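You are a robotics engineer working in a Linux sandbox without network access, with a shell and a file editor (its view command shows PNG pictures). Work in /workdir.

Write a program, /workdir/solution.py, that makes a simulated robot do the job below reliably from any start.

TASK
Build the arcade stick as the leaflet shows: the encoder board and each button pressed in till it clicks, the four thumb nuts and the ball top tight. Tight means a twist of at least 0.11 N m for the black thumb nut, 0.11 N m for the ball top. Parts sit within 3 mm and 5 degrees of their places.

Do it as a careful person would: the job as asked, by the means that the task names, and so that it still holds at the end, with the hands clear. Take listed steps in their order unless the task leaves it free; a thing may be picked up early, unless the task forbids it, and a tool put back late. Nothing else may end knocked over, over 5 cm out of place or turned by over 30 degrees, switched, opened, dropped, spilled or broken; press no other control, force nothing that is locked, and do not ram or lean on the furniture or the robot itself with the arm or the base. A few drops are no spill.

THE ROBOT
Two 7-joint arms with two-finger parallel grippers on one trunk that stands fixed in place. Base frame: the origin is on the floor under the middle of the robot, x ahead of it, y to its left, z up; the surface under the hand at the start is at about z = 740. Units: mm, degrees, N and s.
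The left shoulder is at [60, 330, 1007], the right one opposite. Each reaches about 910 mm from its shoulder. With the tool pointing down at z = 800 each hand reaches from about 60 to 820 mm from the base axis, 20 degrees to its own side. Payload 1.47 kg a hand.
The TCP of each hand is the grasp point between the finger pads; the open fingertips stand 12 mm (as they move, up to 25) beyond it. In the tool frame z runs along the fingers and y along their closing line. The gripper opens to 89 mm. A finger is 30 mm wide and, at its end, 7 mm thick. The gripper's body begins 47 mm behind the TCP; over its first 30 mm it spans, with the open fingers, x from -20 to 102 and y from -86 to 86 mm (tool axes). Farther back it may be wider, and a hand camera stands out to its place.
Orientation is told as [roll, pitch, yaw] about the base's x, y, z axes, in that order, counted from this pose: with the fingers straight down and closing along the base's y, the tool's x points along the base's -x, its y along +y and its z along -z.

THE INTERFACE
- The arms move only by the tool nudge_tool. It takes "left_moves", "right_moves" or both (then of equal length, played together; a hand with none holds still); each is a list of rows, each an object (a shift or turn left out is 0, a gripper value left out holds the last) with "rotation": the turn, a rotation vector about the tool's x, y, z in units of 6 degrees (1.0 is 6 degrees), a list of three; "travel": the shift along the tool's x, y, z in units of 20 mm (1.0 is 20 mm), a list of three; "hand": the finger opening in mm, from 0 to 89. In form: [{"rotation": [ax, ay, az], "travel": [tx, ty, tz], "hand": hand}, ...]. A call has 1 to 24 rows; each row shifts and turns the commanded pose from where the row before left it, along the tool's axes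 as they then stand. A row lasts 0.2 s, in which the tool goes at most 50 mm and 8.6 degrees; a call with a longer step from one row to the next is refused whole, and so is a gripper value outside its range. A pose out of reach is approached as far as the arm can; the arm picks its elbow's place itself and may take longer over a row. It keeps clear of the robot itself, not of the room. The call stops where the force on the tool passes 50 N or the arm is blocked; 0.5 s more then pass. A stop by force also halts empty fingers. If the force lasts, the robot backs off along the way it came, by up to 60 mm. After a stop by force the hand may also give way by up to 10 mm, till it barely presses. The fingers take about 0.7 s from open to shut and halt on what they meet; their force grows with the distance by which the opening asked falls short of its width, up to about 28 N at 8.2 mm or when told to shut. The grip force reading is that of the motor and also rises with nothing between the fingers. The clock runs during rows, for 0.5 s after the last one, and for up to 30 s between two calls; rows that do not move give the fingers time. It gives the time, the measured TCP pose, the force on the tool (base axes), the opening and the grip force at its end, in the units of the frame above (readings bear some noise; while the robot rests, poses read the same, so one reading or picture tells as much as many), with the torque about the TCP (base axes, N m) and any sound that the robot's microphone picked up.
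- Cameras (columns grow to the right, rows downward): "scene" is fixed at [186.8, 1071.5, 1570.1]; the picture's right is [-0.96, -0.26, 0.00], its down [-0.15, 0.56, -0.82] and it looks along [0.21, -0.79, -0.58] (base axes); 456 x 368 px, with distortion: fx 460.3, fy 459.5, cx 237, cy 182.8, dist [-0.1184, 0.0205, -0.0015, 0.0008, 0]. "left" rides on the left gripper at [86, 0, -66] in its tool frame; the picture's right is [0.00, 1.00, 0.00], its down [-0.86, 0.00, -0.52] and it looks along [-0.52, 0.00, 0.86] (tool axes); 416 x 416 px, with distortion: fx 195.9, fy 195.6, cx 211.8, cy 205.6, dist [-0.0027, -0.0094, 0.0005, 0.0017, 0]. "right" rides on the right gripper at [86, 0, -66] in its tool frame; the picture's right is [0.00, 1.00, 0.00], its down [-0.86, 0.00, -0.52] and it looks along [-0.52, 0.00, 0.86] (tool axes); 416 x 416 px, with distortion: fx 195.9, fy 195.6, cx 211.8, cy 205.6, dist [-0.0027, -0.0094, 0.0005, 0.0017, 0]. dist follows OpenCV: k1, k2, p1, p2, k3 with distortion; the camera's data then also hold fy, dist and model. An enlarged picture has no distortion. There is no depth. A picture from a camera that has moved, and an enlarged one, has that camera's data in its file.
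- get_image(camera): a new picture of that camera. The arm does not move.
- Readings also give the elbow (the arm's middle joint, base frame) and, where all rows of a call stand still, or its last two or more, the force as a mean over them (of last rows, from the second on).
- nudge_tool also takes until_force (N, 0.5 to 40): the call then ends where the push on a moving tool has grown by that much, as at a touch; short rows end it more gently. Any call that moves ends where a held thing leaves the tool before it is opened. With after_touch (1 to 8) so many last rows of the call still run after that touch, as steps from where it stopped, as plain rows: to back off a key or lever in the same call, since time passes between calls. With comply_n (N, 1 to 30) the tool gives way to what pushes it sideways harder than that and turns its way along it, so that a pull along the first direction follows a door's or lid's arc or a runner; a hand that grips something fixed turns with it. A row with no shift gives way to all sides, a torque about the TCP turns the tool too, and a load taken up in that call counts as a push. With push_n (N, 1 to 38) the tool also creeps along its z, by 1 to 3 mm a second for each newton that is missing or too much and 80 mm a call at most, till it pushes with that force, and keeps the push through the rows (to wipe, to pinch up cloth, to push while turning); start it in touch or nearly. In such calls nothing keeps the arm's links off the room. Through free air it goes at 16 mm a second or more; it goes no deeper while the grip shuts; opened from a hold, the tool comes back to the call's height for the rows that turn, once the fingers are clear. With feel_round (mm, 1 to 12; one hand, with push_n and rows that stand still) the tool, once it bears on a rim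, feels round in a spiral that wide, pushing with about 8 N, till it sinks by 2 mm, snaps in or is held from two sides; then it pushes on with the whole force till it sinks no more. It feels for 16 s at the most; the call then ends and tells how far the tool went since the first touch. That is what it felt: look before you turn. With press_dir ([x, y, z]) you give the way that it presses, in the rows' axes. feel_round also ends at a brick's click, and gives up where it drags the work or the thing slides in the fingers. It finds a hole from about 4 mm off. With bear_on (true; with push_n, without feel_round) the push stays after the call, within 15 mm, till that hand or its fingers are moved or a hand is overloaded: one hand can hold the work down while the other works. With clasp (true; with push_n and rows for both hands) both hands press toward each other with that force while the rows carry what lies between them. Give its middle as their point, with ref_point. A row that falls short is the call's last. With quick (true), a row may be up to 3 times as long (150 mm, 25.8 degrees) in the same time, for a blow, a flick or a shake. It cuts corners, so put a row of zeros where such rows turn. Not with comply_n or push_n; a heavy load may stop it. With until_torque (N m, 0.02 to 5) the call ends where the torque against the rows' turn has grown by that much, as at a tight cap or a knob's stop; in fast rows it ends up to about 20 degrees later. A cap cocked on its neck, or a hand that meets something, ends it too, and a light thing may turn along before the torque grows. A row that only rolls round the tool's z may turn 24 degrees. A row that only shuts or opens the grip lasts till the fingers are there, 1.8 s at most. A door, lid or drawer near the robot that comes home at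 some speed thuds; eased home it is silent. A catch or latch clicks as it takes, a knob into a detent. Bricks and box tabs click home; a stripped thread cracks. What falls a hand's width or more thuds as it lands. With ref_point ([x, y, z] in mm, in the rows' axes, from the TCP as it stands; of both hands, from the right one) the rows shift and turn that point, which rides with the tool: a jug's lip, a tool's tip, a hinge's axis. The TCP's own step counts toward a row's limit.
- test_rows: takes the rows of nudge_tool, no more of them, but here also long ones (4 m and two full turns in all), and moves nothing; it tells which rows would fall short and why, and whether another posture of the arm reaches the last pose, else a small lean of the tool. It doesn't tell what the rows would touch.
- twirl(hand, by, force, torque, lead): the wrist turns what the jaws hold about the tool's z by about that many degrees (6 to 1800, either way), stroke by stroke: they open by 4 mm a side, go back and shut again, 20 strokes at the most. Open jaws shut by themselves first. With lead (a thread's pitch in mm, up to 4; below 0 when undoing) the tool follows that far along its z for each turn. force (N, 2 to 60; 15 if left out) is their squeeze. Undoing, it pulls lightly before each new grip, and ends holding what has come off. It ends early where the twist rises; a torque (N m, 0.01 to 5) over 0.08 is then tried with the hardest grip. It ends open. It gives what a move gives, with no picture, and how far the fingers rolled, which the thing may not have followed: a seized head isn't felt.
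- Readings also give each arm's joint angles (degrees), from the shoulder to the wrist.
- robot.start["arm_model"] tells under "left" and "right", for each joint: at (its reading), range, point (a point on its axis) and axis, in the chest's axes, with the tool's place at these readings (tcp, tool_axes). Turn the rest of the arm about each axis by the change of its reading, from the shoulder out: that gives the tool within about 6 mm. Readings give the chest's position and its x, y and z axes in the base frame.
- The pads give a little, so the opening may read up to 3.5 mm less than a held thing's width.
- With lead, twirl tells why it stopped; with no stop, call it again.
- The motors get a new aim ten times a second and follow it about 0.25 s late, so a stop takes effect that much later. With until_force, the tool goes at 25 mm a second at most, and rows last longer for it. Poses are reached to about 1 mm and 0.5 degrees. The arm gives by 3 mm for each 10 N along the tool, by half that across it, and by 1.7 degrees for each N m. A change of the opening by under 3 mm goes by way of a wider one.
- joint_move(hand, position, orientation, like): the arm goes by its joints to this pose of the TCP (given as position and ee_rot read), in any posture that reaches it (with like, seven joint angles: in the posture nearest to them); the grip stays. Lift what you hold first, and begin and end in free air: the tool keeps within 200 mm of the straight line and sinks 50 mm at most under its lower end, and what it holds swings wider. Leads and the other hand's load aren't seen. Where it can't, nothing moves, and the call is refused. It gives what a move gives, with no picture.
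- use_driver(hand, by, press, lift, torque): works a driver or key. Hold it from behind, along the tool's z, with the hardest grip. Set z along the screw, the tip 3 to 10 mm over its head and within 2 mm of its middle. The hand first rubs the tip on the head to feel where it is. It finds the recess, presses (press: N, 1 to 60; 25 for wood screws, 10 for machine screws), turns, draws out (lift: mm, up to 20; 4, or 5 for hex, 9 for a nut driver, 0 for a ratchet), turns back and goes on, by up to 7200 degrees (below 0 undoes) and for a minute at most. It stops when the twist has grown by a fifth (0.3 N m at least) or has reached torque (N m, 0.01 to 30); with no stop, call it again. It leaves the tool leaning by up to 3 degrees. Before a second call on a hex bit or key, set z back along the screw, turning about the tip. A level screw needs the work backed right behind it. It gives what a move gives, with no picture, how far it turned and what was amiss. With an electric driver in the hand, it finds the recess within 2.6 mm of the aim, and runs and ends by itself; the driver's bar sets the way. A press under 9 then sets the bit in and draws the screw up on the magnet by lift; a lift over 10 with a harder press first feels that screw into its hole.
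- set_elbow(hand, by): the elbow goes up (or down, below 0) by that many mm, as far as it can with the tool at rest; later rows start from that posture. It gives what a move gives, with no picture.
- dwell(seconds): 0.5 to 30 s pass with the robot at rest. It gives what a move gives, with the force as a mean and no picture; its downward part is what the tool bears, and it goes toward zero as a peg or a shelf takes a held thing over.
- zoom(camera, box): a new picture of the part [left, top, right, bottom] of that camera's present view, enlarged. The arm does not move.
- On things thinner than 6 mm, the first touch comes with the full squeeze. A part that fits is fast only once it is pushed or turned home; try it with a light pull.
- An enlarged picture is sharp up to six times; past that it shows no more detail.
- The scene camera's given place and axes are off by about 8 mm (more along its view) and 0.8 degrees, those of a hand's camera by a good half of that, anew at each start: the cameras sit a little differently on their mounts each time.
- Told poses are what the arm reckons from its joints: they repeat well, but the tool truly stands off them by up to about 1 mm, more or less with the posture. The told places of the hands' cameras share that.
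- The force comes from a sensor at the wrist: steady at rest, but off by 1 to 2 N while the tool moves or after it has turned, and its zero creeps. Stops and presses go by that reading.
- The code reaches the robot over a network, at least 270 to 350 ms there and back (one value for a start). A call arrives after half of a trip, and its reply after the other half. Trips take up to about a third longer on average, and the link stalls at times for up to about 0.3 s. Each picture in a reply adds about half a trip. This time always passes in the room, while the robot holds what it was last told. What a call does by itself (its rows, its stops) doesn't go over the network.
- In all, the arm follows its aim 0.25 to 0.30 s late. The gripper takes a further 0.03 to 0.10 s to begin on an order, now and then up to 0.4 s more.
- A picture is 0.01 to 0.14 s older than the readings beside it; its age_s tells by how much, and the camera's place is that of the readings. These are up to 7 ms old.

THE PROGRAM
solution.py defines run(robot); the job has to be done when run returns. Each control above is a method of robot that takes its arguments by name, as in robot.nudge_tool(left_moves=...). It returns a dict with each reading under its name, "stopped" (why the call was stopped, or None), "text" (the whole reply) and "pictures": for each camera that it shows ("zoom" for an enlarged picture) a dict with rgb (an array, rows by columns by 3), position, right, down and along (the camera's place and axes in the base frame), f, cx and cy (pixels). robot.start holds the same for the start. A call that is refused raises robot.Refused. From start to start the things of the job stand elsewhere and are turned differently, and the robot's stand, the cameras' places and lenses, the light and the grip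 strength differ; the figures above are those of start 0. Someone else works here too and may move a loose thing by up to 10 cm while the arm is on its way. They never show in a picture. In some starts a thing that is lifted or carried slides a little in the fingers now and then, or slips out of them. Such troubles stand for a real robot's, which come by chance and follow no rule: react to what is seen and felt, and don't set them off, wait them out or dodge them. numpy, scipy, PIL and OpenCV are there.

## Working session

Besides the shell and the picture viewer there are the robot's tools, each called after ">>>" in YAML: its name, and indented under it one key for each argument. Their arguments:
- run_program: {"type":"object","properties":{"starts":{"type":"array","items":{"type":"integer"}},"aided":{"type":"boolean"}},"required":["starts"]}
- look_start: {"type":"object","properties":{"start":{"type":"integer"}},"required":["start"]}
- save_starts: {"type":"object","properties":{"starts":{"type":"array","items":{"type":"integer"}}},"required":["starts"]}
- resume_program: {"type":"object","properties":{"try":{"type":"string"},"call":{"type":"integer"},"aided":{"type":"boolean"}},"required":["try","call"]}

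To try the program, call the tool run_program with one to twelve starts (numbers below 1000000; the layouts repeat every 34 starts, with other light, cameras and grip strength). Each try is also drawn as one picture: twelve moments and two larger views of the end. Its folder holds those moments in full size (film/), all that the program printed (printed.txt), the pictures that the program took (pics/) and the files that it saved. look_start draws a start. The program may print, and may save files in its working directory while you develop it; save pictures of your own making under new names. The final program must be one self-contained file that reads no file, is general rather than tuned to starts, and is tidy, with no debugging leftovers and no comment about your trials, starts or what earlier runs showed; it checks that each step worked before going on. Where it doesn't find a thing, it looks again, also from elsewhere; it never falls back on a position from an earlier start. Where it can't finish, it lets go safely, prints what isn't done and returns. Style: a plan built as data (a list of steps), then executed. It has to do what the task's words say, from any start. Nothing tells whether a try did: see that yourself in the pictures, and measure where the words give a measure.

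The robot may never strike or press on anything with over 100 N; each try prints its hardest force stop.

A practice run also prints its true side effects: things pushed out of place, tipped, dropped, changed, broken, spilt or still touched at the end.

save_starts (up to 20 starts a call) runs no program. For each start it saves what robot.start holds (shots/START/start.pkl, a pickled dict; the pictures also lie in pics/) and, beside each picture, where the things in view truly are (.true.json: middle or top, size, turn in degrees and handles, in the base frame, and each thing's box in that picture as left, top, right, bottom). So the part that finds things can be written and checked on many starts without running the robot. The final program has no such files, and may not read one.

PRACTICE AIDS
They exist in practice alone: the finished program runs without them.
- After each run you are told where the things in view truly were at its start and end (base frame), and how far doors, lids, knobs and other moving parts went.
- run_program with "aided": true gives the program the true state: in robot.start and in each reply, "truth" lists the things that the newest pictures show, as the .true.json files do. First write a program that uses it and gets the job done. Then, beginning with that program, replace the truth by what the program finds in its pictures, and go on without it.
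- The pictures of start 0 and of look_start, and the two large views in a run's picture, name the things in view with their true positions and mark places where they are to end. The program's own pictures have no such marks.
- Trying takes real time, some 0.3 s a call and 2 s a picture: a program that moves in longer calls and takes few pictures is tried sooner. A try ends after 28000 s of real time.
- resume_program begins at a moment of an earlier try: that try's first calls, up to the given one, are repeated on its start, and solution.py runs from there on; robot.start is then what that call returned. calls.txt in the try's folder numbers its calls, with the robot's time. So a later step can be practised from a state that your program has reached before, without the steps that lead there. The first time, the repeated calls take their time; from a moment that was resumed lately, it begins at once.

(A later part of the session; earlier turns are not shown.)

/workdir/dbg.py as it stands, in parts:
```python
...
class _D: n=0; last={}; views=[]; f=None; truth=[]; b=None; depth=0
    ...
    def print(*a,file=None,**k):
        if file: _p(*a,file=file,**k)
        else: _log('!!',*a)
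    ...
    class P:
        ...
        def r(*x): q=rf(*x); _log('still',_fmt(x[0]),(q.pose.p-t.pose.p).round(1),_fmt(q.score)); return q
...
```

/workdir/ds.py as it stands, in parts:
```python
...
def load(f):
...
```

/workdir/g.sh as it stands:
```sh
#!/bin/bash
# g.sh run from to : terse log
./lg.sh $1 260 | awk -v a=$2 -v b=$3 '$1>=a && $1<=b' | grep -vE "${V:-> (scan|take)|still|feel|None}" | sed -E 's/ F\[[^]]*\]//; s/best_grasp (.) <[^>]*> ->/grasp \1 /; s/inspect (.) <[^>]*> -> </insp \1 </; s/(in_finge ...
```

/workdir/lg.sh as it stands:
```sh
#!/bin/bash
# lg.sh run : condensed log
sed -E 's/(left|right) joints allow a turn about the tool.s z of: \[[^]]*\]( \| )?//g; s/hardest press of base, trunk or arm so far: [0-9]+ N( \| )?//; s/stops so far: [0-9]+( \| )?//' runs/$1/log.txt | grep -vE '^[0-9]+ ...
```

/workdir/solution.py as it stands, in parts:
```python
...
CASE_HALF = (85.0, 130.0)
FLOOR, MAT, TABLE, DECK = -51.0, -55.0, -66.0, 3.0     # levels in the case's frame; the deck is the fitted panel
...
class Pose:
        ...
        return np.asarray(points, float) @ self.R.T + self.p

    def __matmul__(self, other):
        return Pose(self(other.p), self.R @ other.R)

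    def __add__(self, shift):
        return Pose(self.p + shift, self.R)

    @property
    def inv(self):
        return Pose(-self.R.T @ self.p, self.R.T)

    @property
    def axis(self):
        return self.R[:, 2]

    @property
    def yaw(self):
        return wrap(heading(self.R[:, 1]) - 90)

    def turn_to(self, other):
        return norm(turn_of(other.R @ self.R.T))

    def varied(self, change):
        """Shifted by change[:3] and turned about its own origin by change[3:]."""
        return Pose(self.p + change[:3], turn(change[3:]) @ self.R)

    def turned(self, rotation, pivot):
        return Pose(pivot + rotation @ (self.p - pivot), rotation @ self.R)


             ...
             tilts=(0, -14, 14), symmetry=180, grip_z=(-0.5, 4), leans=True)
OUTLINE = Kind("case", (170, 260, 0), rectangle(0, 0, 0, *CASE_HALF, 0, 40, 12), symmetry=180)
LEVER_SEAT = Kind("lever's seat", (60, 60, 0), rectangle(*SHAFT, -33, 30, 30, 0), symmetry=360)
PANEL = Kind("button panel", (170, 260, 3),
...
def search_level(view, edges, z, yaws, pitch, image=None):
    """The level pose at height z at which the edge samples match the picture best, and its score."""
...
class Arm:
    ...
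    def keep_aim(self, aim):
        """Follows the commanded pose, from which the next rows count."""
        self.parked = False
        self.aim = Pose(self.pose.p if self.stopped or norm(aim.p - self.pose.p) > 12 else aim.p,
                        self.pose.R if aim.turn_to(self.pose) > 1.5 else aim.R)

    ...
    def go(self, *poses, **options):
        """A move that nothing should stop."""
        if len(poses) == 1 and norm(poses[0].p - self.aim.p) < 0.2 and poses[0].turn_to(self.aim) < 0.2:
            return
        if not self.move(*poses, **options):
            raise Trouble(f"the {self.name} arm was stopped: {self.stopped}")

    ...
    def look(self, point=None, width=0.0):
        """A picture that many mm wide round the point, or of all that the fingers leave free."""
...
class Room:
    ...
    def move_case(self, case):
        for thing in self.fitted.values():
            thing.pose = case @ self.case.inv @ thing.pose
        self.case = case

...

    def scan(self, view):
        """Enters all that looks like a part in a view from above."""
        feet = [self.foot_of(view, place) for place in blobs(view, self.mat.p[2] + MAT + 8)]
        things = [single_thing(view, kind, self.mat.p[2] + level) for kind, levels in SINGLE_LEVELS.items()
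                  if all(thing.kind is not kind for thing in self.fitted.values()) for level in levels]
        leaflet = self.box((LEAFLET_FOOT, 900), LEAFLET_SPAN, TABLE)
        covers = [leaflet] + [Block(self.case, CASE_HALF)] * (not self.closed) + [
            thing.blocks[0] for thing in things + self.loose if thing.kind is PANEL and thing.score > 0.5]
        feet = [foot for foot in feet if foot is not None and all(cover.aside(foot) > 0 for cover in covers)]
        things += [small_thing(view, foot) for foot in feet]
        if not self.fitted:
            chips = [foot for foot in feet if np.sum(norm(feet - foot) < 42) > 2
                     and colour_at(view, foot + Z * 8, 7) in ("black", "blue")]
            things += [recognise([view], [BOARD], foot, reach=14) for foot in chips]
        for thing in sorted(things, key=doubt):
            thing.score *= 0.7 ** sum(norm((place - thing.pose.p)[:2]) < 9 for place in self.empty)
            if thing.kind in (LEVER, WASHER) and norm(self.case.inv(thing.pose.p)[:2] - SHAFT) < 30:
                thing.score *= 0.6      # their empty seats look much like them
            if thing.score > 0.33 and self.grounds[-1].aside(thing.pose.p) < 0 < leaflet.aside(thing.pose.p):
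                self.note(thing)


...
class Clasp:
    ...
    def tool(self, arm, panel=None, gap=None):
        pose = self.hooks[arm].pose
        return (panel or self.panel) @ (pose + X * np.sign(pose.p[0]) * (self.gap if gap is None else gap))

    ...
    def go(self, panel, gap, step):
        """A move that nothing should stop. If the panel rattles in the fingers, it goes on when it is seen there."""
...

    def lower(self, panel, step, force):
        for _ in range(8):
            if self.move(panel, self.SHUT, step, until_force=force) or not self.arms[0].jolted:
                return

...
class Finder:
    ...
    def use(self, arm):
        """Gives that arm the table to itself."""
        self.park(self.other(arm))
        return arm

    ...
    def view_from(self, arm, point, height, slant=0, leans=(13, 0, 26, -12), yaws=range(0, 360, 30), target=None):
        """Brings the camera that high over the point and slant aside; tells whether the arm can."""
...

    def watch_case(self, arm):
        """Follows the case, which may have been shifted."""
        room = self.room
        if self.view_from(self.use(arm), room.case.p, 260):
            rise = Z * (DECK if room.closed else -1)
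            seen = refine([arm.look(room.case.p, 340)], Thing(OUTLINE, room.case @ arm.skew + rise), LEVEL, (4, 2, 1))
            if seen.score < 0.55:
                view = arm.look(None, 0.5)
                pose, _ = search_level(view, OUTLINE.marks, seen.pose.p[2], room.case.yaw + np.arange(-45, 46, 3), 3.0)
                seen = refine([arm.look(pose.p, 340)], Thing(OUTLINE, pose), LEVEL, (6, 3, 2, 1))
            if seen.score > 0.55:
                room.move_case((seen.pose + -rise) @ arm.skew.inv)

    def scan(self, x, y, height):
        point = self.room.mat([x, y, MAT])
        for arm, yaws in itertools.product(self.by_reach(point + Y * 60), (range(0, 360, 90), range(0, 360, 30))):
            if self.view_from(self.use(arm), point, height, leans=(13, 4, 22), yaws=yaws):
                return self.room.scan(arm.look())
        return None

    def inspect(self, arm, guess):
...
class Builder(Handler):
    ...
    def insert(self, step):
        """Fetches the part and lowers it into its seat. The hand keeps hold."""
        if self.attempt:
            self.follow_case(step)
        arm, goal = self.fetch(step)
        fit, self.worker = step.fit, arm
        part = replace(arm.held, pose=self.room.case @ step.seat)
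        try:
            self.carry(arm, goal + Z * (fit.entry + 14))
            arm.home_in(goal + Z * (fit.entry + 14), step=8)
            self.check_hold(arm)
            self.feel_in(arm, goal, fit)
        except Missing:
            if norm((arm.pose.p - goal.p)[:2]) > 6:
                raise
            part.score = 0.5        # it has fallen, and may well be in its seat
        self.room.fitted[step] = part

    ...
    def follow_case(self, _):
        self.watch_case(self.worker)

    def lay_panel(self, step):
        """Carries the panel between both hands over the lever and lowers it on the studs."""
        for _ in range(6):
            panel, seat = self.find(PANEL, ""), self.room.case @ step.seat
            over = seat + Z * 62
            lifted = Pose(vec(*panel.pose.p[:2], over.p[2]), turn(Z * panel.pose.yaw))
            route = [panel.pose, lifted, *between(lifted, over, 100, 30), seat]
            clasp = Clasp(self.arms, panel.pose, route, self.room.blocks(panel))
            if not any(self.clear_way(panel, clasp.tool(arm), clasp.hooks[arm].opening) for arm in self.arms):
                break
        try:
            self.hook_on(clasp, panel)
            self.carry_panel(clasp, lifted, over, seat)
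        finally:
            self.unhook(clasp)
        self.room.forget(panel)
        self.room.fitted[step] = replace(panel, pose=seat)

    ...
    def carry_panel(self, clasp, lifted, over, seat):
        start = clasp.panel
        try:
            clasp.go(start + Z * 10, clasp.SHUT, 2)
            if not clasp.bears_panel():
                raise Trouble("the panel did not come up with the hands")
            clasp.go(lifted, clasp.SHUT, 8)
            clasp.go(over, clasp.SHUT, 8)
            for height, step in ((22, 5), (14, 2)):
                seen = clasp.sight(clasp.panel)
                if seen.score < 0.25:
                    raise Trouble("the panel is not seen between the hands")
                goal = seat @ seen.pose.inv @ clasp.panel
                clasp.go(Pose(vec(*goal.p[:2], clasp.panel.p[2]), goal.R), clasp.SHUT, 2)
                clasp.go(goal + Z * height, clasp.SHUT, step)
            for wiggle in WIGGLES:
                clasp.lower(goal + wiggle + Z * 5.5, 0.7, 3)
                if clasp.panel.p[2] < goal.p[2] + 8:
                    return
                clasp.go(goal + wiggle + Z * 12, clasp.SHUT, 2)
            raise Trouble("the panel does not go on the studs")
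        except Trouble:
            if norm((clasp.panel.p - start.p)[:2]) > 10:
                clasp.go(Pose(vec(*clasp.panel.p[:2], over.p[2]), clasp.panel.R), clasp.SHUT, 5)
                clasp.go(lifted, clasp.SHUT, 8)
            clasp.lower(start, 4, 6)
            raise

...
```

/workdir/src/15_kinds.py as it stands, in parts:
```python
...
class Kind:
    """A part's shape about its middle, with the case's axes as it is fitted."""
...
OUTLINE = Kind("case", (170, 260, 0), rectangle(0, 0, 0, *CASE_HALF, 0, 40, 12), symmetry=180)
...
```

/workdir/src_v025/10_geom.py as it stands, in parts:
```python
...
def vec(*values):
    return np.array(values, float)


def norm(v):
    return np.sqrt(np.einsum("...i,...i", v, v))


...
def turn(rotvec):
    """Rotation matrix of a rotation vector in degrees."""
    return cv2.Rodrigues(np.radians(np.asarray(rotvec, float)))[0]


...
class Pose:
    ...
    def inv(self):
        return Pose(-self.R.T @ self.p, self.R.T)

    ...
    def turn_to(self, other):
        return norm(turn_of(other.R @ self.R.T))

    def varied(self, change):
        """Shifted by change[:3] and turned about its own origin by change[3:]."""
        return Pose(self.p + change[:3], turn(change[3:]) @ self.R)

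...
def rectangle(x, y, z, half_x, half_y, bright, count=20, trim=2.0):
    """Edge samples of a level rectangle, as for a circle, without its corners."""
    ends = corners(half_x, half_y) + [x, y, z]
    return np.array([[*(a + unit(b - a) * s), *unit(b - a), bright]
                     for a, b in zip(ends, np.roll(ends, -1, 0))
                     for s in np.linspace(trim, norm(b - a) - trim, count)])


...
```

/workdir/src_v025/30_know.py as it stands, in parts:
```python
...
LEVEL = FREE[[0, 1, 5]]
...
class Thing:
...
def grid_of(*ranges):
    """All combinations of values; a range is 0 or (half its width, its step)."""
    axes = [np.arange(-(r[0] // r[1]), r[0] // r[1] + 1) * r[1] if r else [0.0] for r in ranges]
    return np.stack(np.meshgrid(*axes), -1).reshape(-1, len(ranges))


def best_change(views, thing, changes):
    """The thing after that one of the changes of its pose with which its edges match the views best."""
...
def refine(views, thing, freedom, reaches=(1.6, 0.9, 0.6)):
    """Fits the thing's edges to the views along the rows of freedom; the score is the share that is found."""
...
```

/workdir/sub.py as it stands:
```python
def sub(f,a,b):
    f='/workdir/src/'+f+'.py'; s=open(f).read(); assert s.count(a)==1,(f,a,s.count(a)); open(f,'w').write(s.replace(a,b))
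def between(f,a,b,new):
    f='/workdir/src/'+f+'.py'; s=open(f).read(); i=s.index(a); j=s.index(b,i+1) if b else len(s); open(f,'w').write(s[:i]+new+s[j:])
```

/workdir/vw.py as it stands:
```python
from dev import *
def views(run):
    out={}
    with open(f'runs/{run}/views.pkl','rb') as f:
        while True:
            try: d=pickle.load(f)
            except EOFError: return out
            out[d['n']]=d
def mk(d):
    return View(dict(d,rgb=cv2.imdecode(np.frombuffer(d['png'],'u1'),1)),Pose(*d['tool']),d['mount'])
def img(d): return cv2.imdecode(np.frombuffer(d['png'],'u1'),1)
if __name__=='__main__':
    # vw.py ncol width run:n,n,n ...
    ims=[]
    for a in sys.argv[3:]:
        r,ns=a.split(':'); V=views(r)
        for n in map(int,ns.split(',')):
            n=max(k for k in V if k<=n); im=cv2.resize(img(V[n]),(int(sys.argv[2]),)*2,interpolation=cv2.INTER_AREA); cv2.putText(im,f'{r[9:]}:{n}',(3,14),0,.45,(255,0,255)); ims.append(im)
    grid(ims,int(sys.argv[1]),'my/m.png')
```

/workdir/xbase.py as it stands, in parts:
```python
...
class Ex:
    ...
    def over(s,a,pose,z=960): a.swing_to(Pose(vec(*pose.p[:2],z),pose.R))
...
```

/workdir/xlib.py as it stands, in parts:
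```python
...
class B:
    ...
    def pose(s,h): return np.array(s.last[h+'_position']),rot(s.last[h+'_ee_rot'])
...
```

View /workdir/my/m.png

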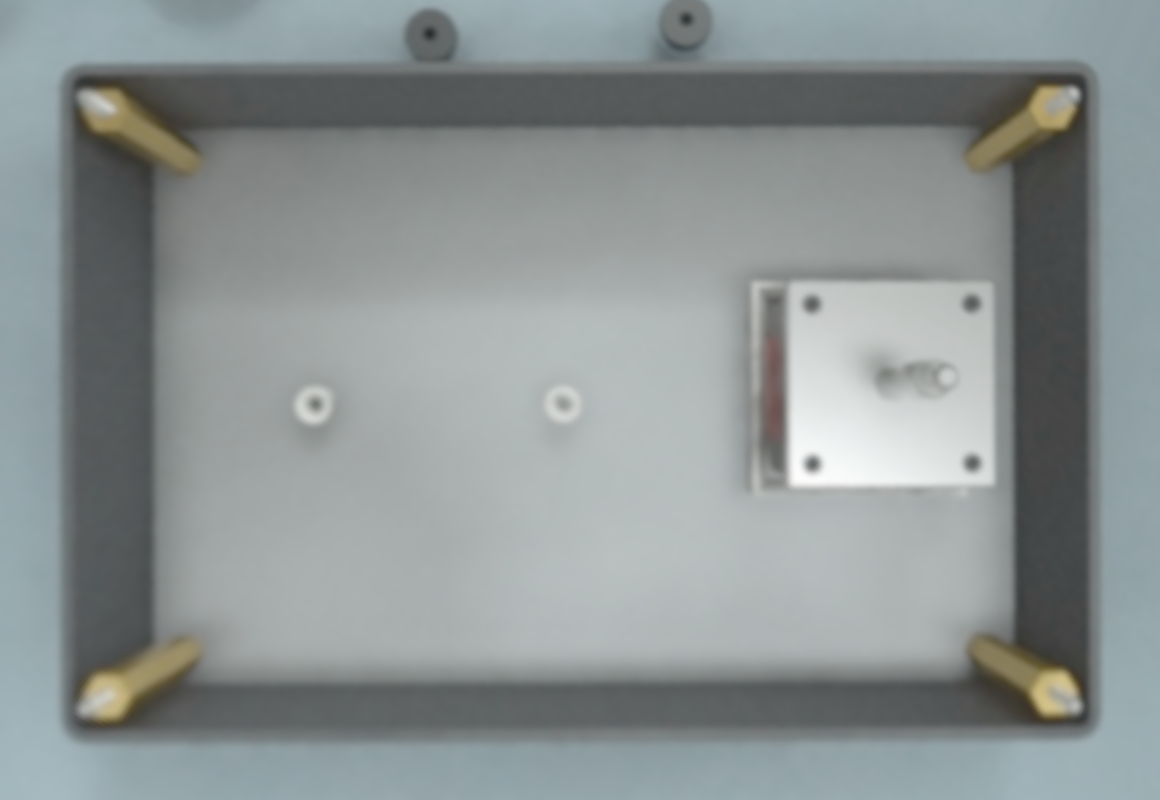

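```bash
cd /workdir && export OMP_NUM_THREADS=1 OPENBLAS_NUM_THREADS=1 && cat > t.py <<'E'
from ev import *
import glob
O2=Kind("case",(170,260,0),np.vstack([rectangle(0,0,0,85-w,130-w,0,40,12) for w in (0,3)]),symmetry=180)
for run in sorted(glob.glob('runs/02[45]_*')):
    run=run[5:]; V=views(run); S=pickle.load(open(f'runs/{run}/states.pkl','rb')); out=[]
    for l in open(f'runs/{run}/log.txt'):
        if '=====' in l and 'panel' in l: break
        if 'move_case' in l:
            n=int(l.split()[0]); d=V[max(k for k in V if k<=n)]; v=mk(d)
            st=list(S.values())[0]; case=Pose(*map(np.array,st['case']))@Pose(*map(np.array,st['arms'][d['arm']][3]))+Z*-1
            a=refine([v],Thing(OUTLINE,case),LEVEL,(4,2,1))
            res=[]
            for off in ([0,0,0,0,0,0],[3,-3,0,0,0,1],[-2,4,0,0,0,-1.5]):
                t0=time.time()
                b=best_change([v],Thing(O2,case.varied(vec(*off))),grid_of((6,1),(6,1),0,0,0,(3,.5)))
                b=refine([v],b,LEVEL,(1.2,0.8)); res.append(b)
            out.append(f"{d['arm'][0]} old {(a.pose.p-case.p)[:2].round(1)} {a.score:.2f} new {(res[0].pose.p-case.p)[:2].round(1)} {res[0].pose.yaw-case.yaw:.2f} {res[0].score:.2f} sp {max(norm(r.pose.p-res[0].pose.p) for r in res):.1f}")
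    print(run,' | '.join(out),f'{time.time()-t0:.2f}')
E
python3 t.py
```

```text
024_start11 r old [ 0.4 -0.1] 0.77 new [ 0.2 -0. ] -0.04 0.79 sp 0.0 | r old [-0.1  0.2] 0.87 new [-0.3  0.2] -0.02 0.81 sp 0.0 0.05
024_start13 l old [-0.1  0.3] 0.95 new [-0.2  0.3] -0.01 0.95 sp 0.0 | l old [-0.1  0.1] 0.97 new [-0.2  0.1] -0.00 0.96 sp 0.0 0.04
024_start16 r old [-0.1  0. ] 0.95 new [-0.2  0.1] -0.04 0.94 sp 0.0 | r old [0.1 0.1] 0.95 new [-0.   0.2] -0.04 0.95 sp 0.0 0.04
024_start21 l old [-0.1  0. ] 0.94 new [-0.3  0.1] -0.05 0.92 sp 0.0 0.06
024_start22 r old [-0.2  0.2] 0.96 new [-0.4  0.3] -0.03 0.94 sp 0.0 | r old [0.  0.4] 0.96 new [-0.1  0.4] -0.01 0.94 sp 0.0 0.07
024_start24 r old [ 0.3 -0. ] 0.84 new [ 0.1 -0.1] -0.02 0.69 sp 0.0 | l old [0.2 0.3] 0.98 new [-0.   0.2] -0.05 0.95 sp 0.0 0.06
024_start28 r old [ 0.1 -0. ] 0.94 new [-0.1  0. ] 0.00 0.89 sp 0.0 | r old [0.1 0. ] 0.93 new [-0.1  0.1] -0.02 0.90 sp 0.0 0.07
024_start3 r old [0.2 0. ] 0.94 new [0.1 0. ] -0.05 0.91 sp 0.0 | r old [ 0.1 -0.1] 0.94 new [-0. -0.] -0.03 0.94 sp 0.0 0.06
024_start32 r old [0.1 0.1] 0.96 new [0.  0.2] 0.02 0.94 sp 0.0 | l old [0.4 0.1] 0.72 new [0.1 0.2] -0.04 0.70 sp 0.0 0.06
024_start33 r old [0.3 0.2] 0.94 new [0.1 0.3] -0.00 0.93 sp 0.0 | r old [-0.1  0.3] 0.97 new [-0.2  0.3] 0.01 0.95 sp 0.0 0.06
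024_start7 r old [0.1 0.3] 0.92 new [-0.1  0.3] -0.04 0.92 sp 0.0 | r old [0.  0.3] 0.93 new [-0.2  0.3] -0.04 0.92 sp 0.0 0.06
024_start8 r old [-0.2 -0.1] 0.85 new [-0.4  0.1] -0.08 0.85 sp 0.0 | r old [ 0.  -0.4] 0.86 new [-0.1 -0.3] -0.10 0.87 sp 0.0 0.06
025_start0 r old [-0.3 -0.4] 0.90 new [-0.5 -0.3] 0.02 0.91 sp 0.0 | r old [-0.2 -0.4] 0.92 new [-0.4 -0.3] -0.02 0.92 sp 0.0 | r old [-0.1 -0.2] 0.84 new [-0.3 -0.1] -0.02 0.85 sp 0.0 | r old [-0.2 -0.2] 0.91 new [-0.3 -0.1] -0.01 0.90 sp 0.0 | r old [-0.  -0.1] 0.95 new [-0.2 -0. ] -0.02 0.90 sp 0.0 0.06
025_start1 r old [-0.2  0.3] 0.96 new [-0.3  0.3] -0.01 0.89 sp 0.0 | r old [-0.  0.] 0.95 new [-0.2  0.1] -0.03 0.91 sp 0.0 0.06
025_start10 r old [-0.1  0.3] 0.96 new [-0.2  0.3] 0.00 0.94 sp 0.0 | r old [-0.1  0. ] 0.93 new [-0.3  0.1] 0.03 0.93 sp 0.0 | r old [-0.4  0.2] 0.94 new [-0.5  0.2] 0.01 0.95 sp 0.0 | r old [0.1 0.1] 0.92 new [-0.   0.2] -0.04 0.92 sp 0.0 | r old [0.3 0.1] 0.94 new [0.2 0.2] 0.03 0.93 sp 0.0 | r old [0.1 0.2] 0.96 new [-0.   0.2] 0.02 0.92 sp 0.0 | r old [-0.1  0.1] 0.97 new [-0.2  0.1] 0.02 0.95 sp 0.0 | r old [-0.  -2.5] 0.71 new [-0.2  0.4] 0.00 0.95 sp 0.0 0.06
025_start12 r old [ 0.  -0.1] 0.93 new [-0.1 -0. ] -0.05 0.92 sp 0.0 | r old [-0.2  0.1] 0.93 new [-0.4  0.1] -0.02 0.89 sp 0.0 0.06
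025_start14 l old [-0.1  0.1] 0.95 new [-0.2  0.2] -0.01 0.95 sp 0.0 | r old [-0.2  0.1] 0.95 new [-0.4  0.1] -0.01 0.91 sp 0.0 | r old [0.2 0.2] 0.94 new [-0.   0.3] -0.02 0.91 sp 0.0 | r old [ 0.2 -0.4] 0.95 new [-0.  -0.3] 0.01 0.92 sp 0.0 | r old [ 0.2 -0.1] 0.93 new [ 0. -0.] 0.02 0.89 sp 0.0 | r old [ 0.3 -0.1] 0.92 new [ 0.1 -0.1] -0.00 0.90 sp 0.0 | r old [ 0.3 -0. ] 0.93 new [0.2 0.1] 0.01 0.90 sp 0.0 | r old [-0.  -0.1] 0.88 new [-0.2  0. ] -0.00 0.87 sp 0.0 | r old [0.1 0.1] 0.94 new [-0.1  0.2] 0.03 0.92 sp 0.0 | r old [0.1 0.2] 0.93 new [-0.1  0.3] 0.01 0.92 sp 0.0 | r old [0.2 0.2] 0.92 new [0.  0.3] 0.02 0.91 sp 0.0 | r old [0.  0.5] 0.91 new [-0.2  0.6] -0.06 0.91 sp 0.0 | r old [-0.3  0.4] 0.92 new [-0.5  0.5] -0.14 0.91 sp 0.0 | r old [-0.5  0.6] 0.93 new [-0.6  0.7] -0.29 0.92 sp 0.0 | l old [-0.5  0.6] 0.96 new [-0.6  0.6] -0.31 0.95 sp 0.0 0.06
025_start15 r old [0.1 0.3] 0.91 new [-0.   0.4] -0.04 0.92 sp 0.0 | r old [-0.3  0.3] 0.90 new [-0.4  0.4] -0.05 0.92 sp 0.0 | l old [-0.1  0. ] 0.86 new [-0.3  0. ] 0.01 0.77 sp 0.0 | l old [ 0.1 -0.1] 0.91 new [-0.  -0.1] -0.02 0.90 sp 0.0 0.06
025_start17 r old [-0.2  0.2] 0.94 new [-0.4  0.2] -0.01 0.88 sp 0.0 | r old [-0.2 -0.1] 0.95 new [-0.4 -0.1] 0.03 0.88 sp 0.0 | r old [-0.4  0.3] 0.96 new [-0.5  0.3] -0.02 0.89 sp 0.0 | r old [-0.3 -0. ] 0.96 new [-0.5  0. ] -0.02 0.90 sp 0.0 | l old [0.1 0.4] 0.94 new [-0.1  0.4] -0.03 0.91 sp 0.0 0.06
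025_start2 r old [0.  0.1] 0.90 new [-0.1  0.2] 0.01 0.86 sp 0.0 | r old [0. 0.] 0.94 new [-0.1  0.1] 0.01 0.85 sp 0.0 | r old [ 0.1 -0.2] 0.93 new [ 0.  -0.2] -0.07 0.93 sp 0.0 0.06
025_start4 r old [-0.1  0.2] 0.97 new [-0.2  0.2] 0.08 0.93 sp 0.0 | r old [ 0.  -0.5] 0.85 new [-0.2 -0.4] 0.06 0.84 sp 0.0 | r old [-0.1 -0.2] 0.92 new [-0.3 -0.1] 0.07 0.90 sp 0.0 | r old [-0.2  0.4] 0.95 new [-0.4  0.4] 0.05 0.92 sp 0.0 | r old [-0.2 -0.2] 0.84 new [-0.4 -0.1] 0.06 0.86 sp 0.0 | l old [0.  0.3] 0.98 new [-0.1  0.4] -0.01 0.96 sp 0.0 0.07
025_start5 r old [ 0.2 -0.2] 0.90 new [-0.  -0.1] 0.04 0.84 sp 0.0 | r old [-0.2  0.1] 0.92 new [-0.4  0.1] 0.00 0.92 sp 0.0 | r old [ 0.2 -0. ] 0.92 new [-0.1  0. ] 0.02 0.88 sp 0.0 | r old [-0.   0.1] 0.91 new [-0.2  0.2] -0.01 0.90 sp 0.0 | r old [-0.   0.1] 0.91 new [-0.3  0.1] 0.02 0.88 sp 0.0 | r old [-0.1 -0.7] 0.91 new [-0.3 -0.7] -0.02 0.90 sp 0.0 | r old [-0.   0.1] 0.91 new [-0.3  0.1] 0.02 0.88 sp 0.0 | r old [0.4 0. ] 0.92 new [0.2 0. ] 0.06 0.89 sp 0.0 | r old [0.6 0. ] 0.87 new [0.4 0.1] 0.08 0.83 sp 0.0 | l old [ 0.3 -0.9] 0.89 new [ 0.1 -0.9] -0.01 0.84 sp 0.0 0.07
025_start6 r old [ 0.2 -0.1] 0.93 new [ 0.1 -0. ] 0.01 0.91 sp 0.0 | r old [0.1 0. ] 0.91 new [-0.   0.1] -0.01 0.91 sp 0.0 | r old [0.2 0.3] 0.92 new [-0.   0.4] -0.01 0.91 sp 0.0 0.07
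025_start9 r old [0.2 0. ] 0.97 new [0.  0.1] -0.02 0.94 sp 0.0 | r old [0.5 0.3] 0.96 new [0.4 0.3] -0.02 0.94 sp 0.0 | r old [ 0.3 -0.1] 0.92 new [ 0.2 -0.1] -0.01 0.92 sp 0.0 | r old [0.3 0.1] 0.96 new [0.2 0.1] -0.02 0.95 sp 0.0 | r old [0.5 0. ] 0.97 new [0.3 0. ] -0.03 0.95 sp 0.0 | r old [ 0.5 -0.1] 0.93 new [ 0.3 -0.1] -0.01 0.91 sp 0.0 | r old [-0.  0.] 0.97 new [-0.2  0.1] -0.03 0.95 sp 0.0 | l old [0.  0.2] 0.96 new [-0.1  0.2] -0.01 0.96 sp 0.0 0.05
```

```bash
cd /workdir && cat runs/0*/log.txt | grep -o 'the commanded pose[^|]*' | cut -c1-150 | sort | uniq -c | sort -rn | head; cat runs/0*/log.txt | grep 'the commanded pose' | sed -E 's/[0-9.]+/N/g' | cut -c1-260 | sort | uniq -c | sort -rn | head -5; ls runs/025_start10; sed -n 511,526p runs/025_start10/calls.txt | cut -c1-250; cat x_clasp.py | head -50
```

```text
     89 the commanded pose is now the measured one 
     24 the commanded pose is now the measured one
      2 the commanded pose now lies on the row's line, as far along as the tool got
     37 N Ns    nudge_tool stopped in row N (left hand): the held thing left the tool; the commanded pose is now the measured one 
     34 N Ns    nudge_tool stopped in row N (right hand): the held thing left the tool; the commanded pose is now the measured one 
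      7 N Ns !! fit the button panel at (N, N): the hands were stopped with the panel: stopped in row N (right hand): the held thing left the tool; the commanded pose is now the measured one
      5 N Ns    nudge_tool the left tool went since the first touch: [-N, N, -N] | stopped in row N (left hand): it sank and bears again, or is held from two sides; the commanded pose is now the measured one 
      4 N Ns !! flips: the right arm was stopped: stopped in row N (right hand): the arm was blocked; the commanded pose is now the measured one
calls.txt
film
film.png
log.txt
pics
printed.txt
solution.py
states.pkl
views.pkl
511 1312.5 s zoom
512 1314.2 s nudge_tool
513 1316.9 s nudge_tool
514 1318.4 s nudge_tool
515 1321.1 s nudge_tool
516 1323.6 s nudge_tool
517 1325.5 s nudge_tool
518 1325.8 s zoom
519 1326.3 s zoom
520 1328.4 s nudge_tool
521 1328.8 s zoom
522 1329.2 s zoom
523 1331.9 s nudge_tool
524 1337.8 s nudge_tool
525 1341.4 s nudge_tool
526 1341.7 s zoom

def hook(side,roll,s=7,u=-4.5):
    w=(3.7+s*np.cos(np.radians(roll)))/np.sin(np.radians(roll))
    Rm=turn(X*-side*roll)@down(180 if side>0 else 0)
    return Pose(vec(u,side*85,-3)-Rm@vec(0,-w/2,fingertip(w)-s),Rm),w
def run(robot):
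    E=Ex(robot); L,R=E.L,E.R; c=vec(433,55,806); pan=Pose(vec(408,345,776)); arms=(L,R)
    H={a:hook(a.side,22) for a in arms}
    def both(ps,tag,**o):
        kw={}
        for a in arms:
            path=[a.aim]+[p@(H[a][0]+Y*a.side*gap) for p,gap in ps]; ch=[x.inv@y for x,y in zip(path,path[1:])]
            kw[a.name+'_moves']=[{"travel":(k.p/20).tolist(),"rotation":(turn_of(k.R)/6).tolist()} for k in ch]; a.aim=path[-1]
        r=E.P.nudge_tool(**kw,**o)
        for a in arms:
            a.note(r); E.log(a,tag+' err %s %s'%(((a.pose.p-a.aim.p)@ps[-1][0].R).round(1),turn_of(a.pose.R@a.aim.R.T).round(1)))
            if a.stopped: a.aim=a.pose
    def line(p,q,n,gap): return [(p.varied(np.r_[q.p-p.p,turn_of(q.R@p.R.T)]*k/n),gap) for k in range(1,n+1)]
    def shots(n,p):
        for a in arms: E.shot(a,n+a.name,p([a.side*50,0,0]),220)
        E.scene(n+'_s',p.p,70)
    for a in arms:
        g=pan@(H[a][0]+Y*a.side*5); a.grip(H[a][1]); E.over(a,g); a.move(g+Z*15); a.move(g,step=2,until_force=3); E.log(a,'down')
    both([(pan,g) for g in (4,3,2,1,0)],'in'); both([(pan,-1)],'in'); both([(pan,-2)],'in'); both([(pan,-3)],'in')
    G=-3; shots('held',pan)
    both(line(pan,pan+Z*10,5,G),'lift'); both(line(pan+Z*10,pan+Z*95,10,G),'lift'); shots('lift',pan+Z*95)
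    goal=Pose(c+Z*3,turn(Z*-90)); way=line(pan+Z*95,goal+Z*62,36,G)
    for k in range(0,36,12): both(way[k:k+12],'carry')
    shots('over',goal+Z*62)
    both(line(goal+Z*62,goal+Z*17,9,G),'near'); shots('near',goal+Z*17)
    both(line(goal+Z*17,goal+Z*8,9,G),'studs'); both(line(goal+Z*8,goal,8,G),'down')
    both([(goal,g) for g in (-2,0,2,4,7)],'out'); both(line(goal,goal+Z*80,4,7),'up'); shots('in',goal); E.park(R)
```

```bash
cd /workdir && export OMP_NUM_THREADS=1 OPENBLAS_NUM_THREADS=1 && cat > t.py <<'E'
from ev import *
import glob
for run in sorted(glob.glob('runs/02[45]_*')):
    run=run[5:]; V=views(run); out=[]; jolts=0; ref=None
    for l in open(f'runs/{run}/log.txt'):
        if 'left the tool' in l and ref is not None: jolts+=1
        m=re.match(r'(\d+) \d+s sight \[([^]]*)\]y([-\d.]+)',l)
        if m:
            n=int(m[1]); P=Pose(vec(*map(float,m[2].split())),turn(Z*float(m[3])))
            a,b=(P.inv@Pose(*V[k]['tcp']) for k in (n-1,n))
            if not out: out.append(''); continue
            if ref is None: ref=(a,b); out.append(f'w{abs(a.p[0]-b.p[0]):.1f}'); continue
            out.append(f"j{jolts} dw{abs(a.p[0]-b.p[0])-abs(ref[0].p[0]-ref[1].p[0]):.1f} L{(a.p-ref[0].p).round(1)} R{(b.p-ref[1].p).round(1)} r{a.turn_to(ref[0]):.1f},{b.turn_to(ref[1]):.1f}")
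            if abs(float(m[3]))<3: out=out[:2]+out[-1:]; break
    print(run[4:],' '.join(out))
E
python3 t.py
```

```text
start11  w146.2 j0 dw2.3 L[1.1 1.7 1. ] R[-1.2  1.5  0.2] r0.6,0.8
start13  w151.4 j1 dw2.8 L[-0.   0.2  1.9] R[-2.8  3.7  3.6] r0.4,0.7
start16  w146.6 j0 dw1.2 L[ 0.5  0.4 -0.7] R[-0.7  1.   0.3] r0.1,0.5
start21 
start22  w152.0 j0 dw0.7 L[-0.8  0.6  0.3] R[-1.5  0.7  1.5] r0.6,0.7
start24  w152.9 j0 dw-1.0 L[0.2 1.5 0.3] R[1.2 2.2 1. ] r0.5,0.3
start28  w147.2 j1 dw2.7 L[0.6 0.6 1.2] R[-2.1  2.8  1.5] r0.3,0.6
start3  w153.6 j0 dw0.2 L[ 0.5  1.1 -0.1] R[0.3 2.3 2.4] r0.3,0.3
start32  w147.0 j0 dw1.3 L[ 0.4  1.2 -0.3] R[-0.9  1.9  1.9] r0.4,0.1
start33  w147.6 j0 dw0.4 L[0.2 1.2 0.1] R[-0.2  2.6  1.5] r0.3,0.5
start7  w151.9 j0 dw1.1 L[ 0.9  0.9 -0.4] R[-0.2  0.6  1. ] r0.1,0.4
start8  w152.3 j0 dw0.0 L[ 0.8  1.9 -1. ] R[0.8 2.  0.7] r0.3,0.7
start0  w147.1 j0 dw1.1 L[ 0.6  0.7 -0.6] R[-0.5  1.2  0.6] r0.2,0.5
start1  w151.9 j0 dw0.3 L[0.2 1.5 0.5] R[-0.1  3.   1.7] r0.7,1.0
start10  w152.1 j1 dw1.1 L[-0.1 -0.1 -2.6] R[-1.2  3.   4.7] r0.4,0.2
start12  w152.0 j0 dw0.5 L[-0.1  0.1  0.3] R[-0.6  0.8  1.7] r0.5,0.5
start14  w147.8 j0 dw-0.3 L[-1.5 -0.7 -4.2] R[-1.2  3.5  3.5] r0.4,0.6
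start15  w151.8 j0 dw0.4 L[-0.2  0.4  0.3] R[-0.6  1.3  1.1] r0.4,0.9
start17  w151.8 j0 dw0.6 L[-0.1 -0.2  1. ] R[-0.7  0.9  2.3] r0.7,0.5
start2  w151.7 j0 dw1.5 L[-0.6  1.5  0.3] R[-2.1  1.3  1. ] r0.3,0.4
start4  w151.2 j0 dw3.0 L[ 1.6  1.8 -0.5] R[-1.4  0.3  1.8] r0.4,1.1
start5  w151.2 j0 dw1.3 L[1.3 0.4 2. ] R[0.  1.7 1.5] r0.7,0.5
start6  w147.5 j0 dw0.1 L[ 0.5  1.3 -0.5] R[0.4 2.9 1.8] r0.3,0.3
start9  w151.8 j1 dw2.2 L[ 2.8  2.2 -1.8] R[0.6 4.  5.6] r0.4,0.6
```

```bash
cd /workdir && export OMP_NUM_THREADS=1 OPENBLAS_NUM_THREADS=1 && cat > t.py <<'E'
from ev import *
import glob
for run in ('025_start10','025_start6','025_start9'):
    V=views(run); ref=None
    for l in open(f'runs/{run}/log.txt'):
        if 'left the tool' in l and ref is not None and '!!' not in l: print(l[:70])
        if '=====' in l and ref is not None: break
        m=re.match(r'(\d+) \d+s sight \[([^]]*)\]y([-\d.]+).*t\d+ ([\d.]+)>',l)
        if m:
            n=int(m[1]); P=Pose(vec(*map(float,m[2].split())),turn(Z*float(m[3])))
            a,b=(P.inv@Pose(*V[k]['tcp']) for k in (n-1,n)); ref=1
            print(run[4:],n,P.p,m[3],a.p.round(1),b.p.round(1),f'w{norm(a.p-b.p):.1f}',m[4])
E
python3 t.py
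```

```text
start10 511 [458.2 345.3 773.6] 89.9 [79.2  4.3 50.2] [-84.1   5.   50.5] w163.3 0.58
start10 519 [458.2 345.3 783.6] 89.9 [73.7  4.7 20.6] [-78.4   3.5  17.7] w152.1 0.48
520 1328s    nudge_tool stopped in row 5 (right hand): the held thing 
start10 522 [458.2 345.3 806.9] 89.9 [74.3  5.  22.7] [-79.1   3.8  18.1] w153.5 0.47
start10 527 [483.2  52.5 869.2] 0.1 [73.6  4.7 18. ] [-79.6   6.4  22.4] w153.3 0.47
start10 531 [483.8  50.6 830.8] 0.9 [73.   4.5 21.1] [-80.7   7.1  19.2] w153.7 0.46
565 1402s    nudge_tool stopped in row 23 (right hand): the held thing
start10 567 [468.7 218.6 867.9] 51.5 [71.5  4.  22.3] [-80.5   4.2  18.4] w152.0 0.09
start6 259 [408.  394.9 773.8] 90.0 [79.6  4.4 50.4] [-79.4   4.2  49.8] w159.0 0.62
start6 267 [408.  394.9 783.8] 90.0 [73.4  4.2 21. ] [-74.1   3.   18. ] w147.5 0.55
start6 272 [433.4 105.1 869.5] 0.0 [73.9  5.5 20.5] [-73.7   5.9  19.8] w147.6 0.47
start6 276 [433.  104.1 829.8] 0.4 [73.7  4.6 20.5] [-74.4   5.7  21.5] w148.1 0.49
start6 333 [406.1 394.7 774.1] 89.9 [80.1  4.  49.9] [-79.8   4.7  49.9] w159.9 0.61
start6 341 [406.1 394.7 784.1] 89.9 [73.2  4.1 21. ] [-74.3   3.2  17.3] w147.5 0.54
342 776s    nudge_tool stopped in row 3 (right hand): the held thing l
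start6 344 [406.1 394.7 792. ] 89.9 [73.2  4.4 24. ] [-76.4   4.3  17.1] w149.8 0.55
start6 349 [433.4 105.1 869.5] 0.0 [73.9  5.2 20.7] [-75.3   9.2  20.3] w149.3 0.47
start6 353 [434.2 102.3 831.3] 1.6 [74.9  4.1 20.4] [-74.6   9.   21.2] w149.6 0.46
start6 410 [403.7 394.9 774. ] 90.5 [79.4  3.6 50. ] [-79.8   4.2  49.9] w159.2 0.62
start6 418 [403.7 394.9 784. ] 90.5 [73.1  4.4 21.1] [-74.    3.4  18. ] w147.1 0.53
start6 423 [433.4 105.1 869.5] 0.0 [72.6  4.7 22.2] [-75.    6.1  20.5] w147.6 0.47
start6 427 [434.4 104.5 828.9] 0.5 [73.2  5.2 20.7] [-74.6   5.5  20.5] w147.8 0.50
start6 484 [404.3 395.  774. ] 90.6 [79.2  4.4 50.3] [-79.8   4.2  49.4] w158.9 0.62
start6 492 [404.3 395.  784. ] 90.6 [73.1  3.9 20.9] [-74.1   3.9  18. ] w147.2 0.55
start6 497 [433.4 105.1 869.5] 0.0 [72.8  4.9 21. ] [-75.5   5.7  20.1] w148.3 0.48
start6 501 [434.3 104.5 829.5] 0.2 [73.4  4.7 21.2] [-74.7   5.6  20.6] w148.1 0.50
512 1089s    nudge_tool stopped in row 3 (right hand): the held thing 
535 1123s    nudge_tool stopped in row 3 (right hand): the held thing 
start6 537 [432.9 106.  821.3] 0.1 [75.   2.9 21.5] [-72.6   3.3  19.7] w147.6 0.46
539 1128s    nudge_tool stopped in row 3 (left hand): the held thing l
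start6 541 [432.1 113.8 869.6] 2.5 [74.7  0.9 19.9] [-73.2   4.1  21.2] w147.9 0.08
start9 412 [407.3 345.7 773.7] 89.9 [79.3  4.3 50.3] [-83.3   4.2  51.1] w162.6 0.51
start9 420 [407.3 345.7 783.7] 89.9 [73.   3.9 20.5] [-78.8   3.3  17.8] w151.8 0.45
421 1027s    nudge_tool stopped in row 11 (right hand): the held thing
start9 423 [407.3 345.7 852.1] 89.9 [73.5  4.  23.1] [-81.3   4.   17.8] w154.9 0.52
start9 428 [433.2  55.7 869.4] -0.0 [75.8  6.1 18.7] [-78.2   7.3  23.4] w154.1 0.56
start9 432 [431.3  54.3 831.1] 0.1 [75.5  5.9 20.3] [-78.9   6.9  21.1] w154.4 0.57
```

```bash
cd /workdir && cat > e.py <<'E'
from sub import *
sub('15_kinds','''OUTLINE = Kind("case", (170, 260, 0), rectangle(0, 0, 0, *CASE_HALF, 0, 40, 12), symmetry=180)
''','''OPEN_CASE = Kind("open case", (170, 260, 0),
                 np.vstack([rectangle(0, 0, 0, *np.subtract(CASE_HALF, wall), 0, 40, 12) for wall in (0, 3)]))
CLOSED_CASE = Kind("closed case", (170, 260, 0), rectangle(0, 0, 0, *CASE_HALF, 0, 40, 12))
''')
between('60_finder','    def watch_case','    def scan','''    def watch_case(self, arm):
        """Follows the case, which may have been shifted."""
        room = self.room
        kind, rise = (CLOSED_CASE, Z * DECK) if room.closed else (OPEN_CASE, -Z)

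        def sight(pose):
            views = [arm.look(pose.p, 340)]
            rough = best_change(views, Thing(kind, pose), grid_of((6, 1), (6, 1), 0, 0, 0, (3, 0.5)))
            return refine(views, rough, LEVEL, (1.2, 0.8))

        if self.view_from(self.use(arm), room.case.p, 260):
            seen = sight(room.case @ arm.skew + rise)
            if seen.score < 0.6:
                yaws = room.case.yaw + np.arange(-45, 46, 3)
                found, _ = search_level(arm.look(None, 0.5), kind.marks, seen.pose.p[2], yaws, 3.0)
                seen = min(seen, sight(found), key=doubt)
            if seen.score > 0.55:
                room.move_case((seen.pose + -rise) @ arm.skew.inv)

''')
sub('40_arm','''        self.parked = False
        self.aim = Pose(self.pose.p if self.stopped or norm(aim.p - self.pose.p) > 12 else aim.p,
                        self.pose.R if aim.turn_to(self.pose) > 1.5 else aim.R)''','''        self.parked, reset = False, "now the measured one" in self.text
        self.aim = Pose(self.pose.p if self.stopped or norm(aim.p - self.pose.p) > 12 else aim.p,
                        self.pose.R if reset or aim.turn_to(self.pose) > 1.5 else aim.R)''')
sub('50_grasp','''    def lower(self, panel''','''    @property
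    def span(self):
        return norm(self.arms[0].pose.p - self.arms[1].pose.p)

    def carry(self, *stations):
        """A long move in legs, each of which makes good what the hands have drifted aside and apart."""
        span = self.span
        for station in stations:
            for leg in between(self.panel, station, 64, 20):
                for arm in self.arms:
                    drift = (arm.pose.p - self.tool(arm).p) @ self.panel.R
                    drift[0] = np.sign(self.hooks[arm].pose.p[0]) * np.clip(self.span - span, 0, 1)
                    arm.aim += self.panel.R @ drift
                self.go(leg, self.SHUT, 8)

    def lower(self, panel''')
sub('70_builder','''            clasp.go(lifted, clasp.SHUT, 8)
            clasp.go(over, clasp.SHUT, 8)
''','''            clasp.carry(lifted, over)
''')
sub('70_builder','''                clasp.go(Pose(vec(*clasp.panel.p[:2], over.p[2]), clasp.panel.R), clasp.SHUT, 5)
                clasp.go(lifted, clasp.SHUT, 8)
''','''                clasp.carry(Pose(vec(*clasp.panel.p[:2], over.p[2]), clasp.panel.R), lifted)
''')
sub('70_builder','''        for _ in range(6):
            panel, seat''','''        if self.attempt:
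            self.follow_case(step)
        for _ in range(6):
            panel, seat''')
E
python3 e.py; grep -n OUTLINE -r src *.py | grep -v solution.py; W=170 V='> scan|None' ./g.sh 025_start9 555 602
```

```text
e.py:2:sub('15_kinds','''OUTLINE = Kind("case", (170, 260, 0), rectangle(0, 0, 0, *CASE_HALF, 0, 40, 12), symmetry=180)
557 1298s insp L <black shaft [308.4 -258.2 767.4] t0 0.89> TRUE[sleeve [0.4 0.8 0.4] t0] 
558 1302s REFUSED jm [151. 153. 886.] [-0. 13. 180.]
560 1305s REFUSED jm [151. 153. 886.] [-0. 13. 180.]
562 1307s REFUSED jm [151. 153. 886.] [-0. 13. 180.]
564 1310s REFUSED jm [151. 153. 886.] [-0. 13. 180.]
567 1313s REFUSED jm [151. 153. 886.] [-0. 13. 180.]
569 1314s REFUSED jm [151. 153. 886.] [-0. 13. 180.]
575 1321s insp R <black thumb [220.9 152.4 746.9] t0 0.68> TRUE[nut [0.9 0.4 -0.1] t0] 
575 1321s grasp R G([220.9 152.4 769.1]y179.9t0 c0.5 gap2.7 o27) 
577 1328s feel R [220.9 152.4 789.1]y179.9t0 -> 1.14 at [0.1 0. 1.1]
578 1328s still (v578) [-0.8 -0.4 0. ] 0.52
580 1332s feel R [220.9 152.4 769.1]y179.9t0 -> 0.34 at [0. -0.2 0.3]
580 1332s > take R <black thumb [220.9 152.4 746.9] t0 1.00> 15.80
582 1335s > carry R [507. -62.9 861.7]y-149.9t0
583 1341s nudge_tool stopped in row 24 (right hand): the force on the tool passed its limit at 50 N (the readings are from after the stop)
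583 1341s !! thumb nut at (73, -118): the right arm was stopped: stopped in row 24 (right hand): the force on the tool passed its limit at 50 N (the readings are from aft
583 1341s > recover 
583 1341s !! at [344. -102. 847.]
583 1341s > set_down R
583 1341s > carry R [472.2 -136.6 810.5]y-150.0t0
584 1342s nudge_tool stopped in row 3 (right hand): the force on the tool passed its limit at 50 N (the readings are from after the stop)
584 1342s !! thumb nut at (73, -118): the right arm was stopped: stopped in row 3 (right hand): the force on the tool passed its limit at 50 N (the readings are from afte
584 1342s > recover 
584 1342s !! at [348. -102. 847.]
584 1342s > set_down R
584 1342s > carry R [472.2 -136.6 810.5]y-150.0t0
585 1344s nudge_tool stopped in row 4 (right hand): the force on the tool passed its limit at 50 N (the readings are from after the stop)
585 1344s !! thumb nut at (73, -118): the right arm was stopped: stopped in row 4 (right hand): the force on the tool passed its limit at 50 N (the readings are from afte
585 1344s > recover 
585 1344s !! at [356. -103. 848.]
585 1344s > set_down R
585 1344s > carry R [472.2 -136.5 810.5]y-120.0t0
586 1346s nudge_tool stopped in row 4 (right hand): the force on the tool passed its limit at 50 N (the readings are from after the stop)
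586 1346s !! thumb nut at (73, -118): the right arm was stopped: stopped in row 4 (right hand): the force on the tool passed its limit at 50 N (the readings are from afte
586 1346s > recover 
586 1346s !! at [364. -103. 845.]
586 1346s > set_down R
586 1346s > carry R [472.2 -136.5 810.5]y-120.0t0
588 1351s feel R [472.2 -136.5 794.5]y-120.0t0 -> 0.60 at [0.5 -0.3 0.6]
590 1356s feel R [472.2 -136.5 772.5]y-120.0t0 -> 6.60 at [0.5 -0.2 6.6]
597 1362s > move_case [452. 52.9 805.9]y9.3t0
601 1368s insp R <black thumb [473.3 -131.5 758.1] t90 0.47> TRUE[nut [1.3 -0.5 -0.9] t90] 
```

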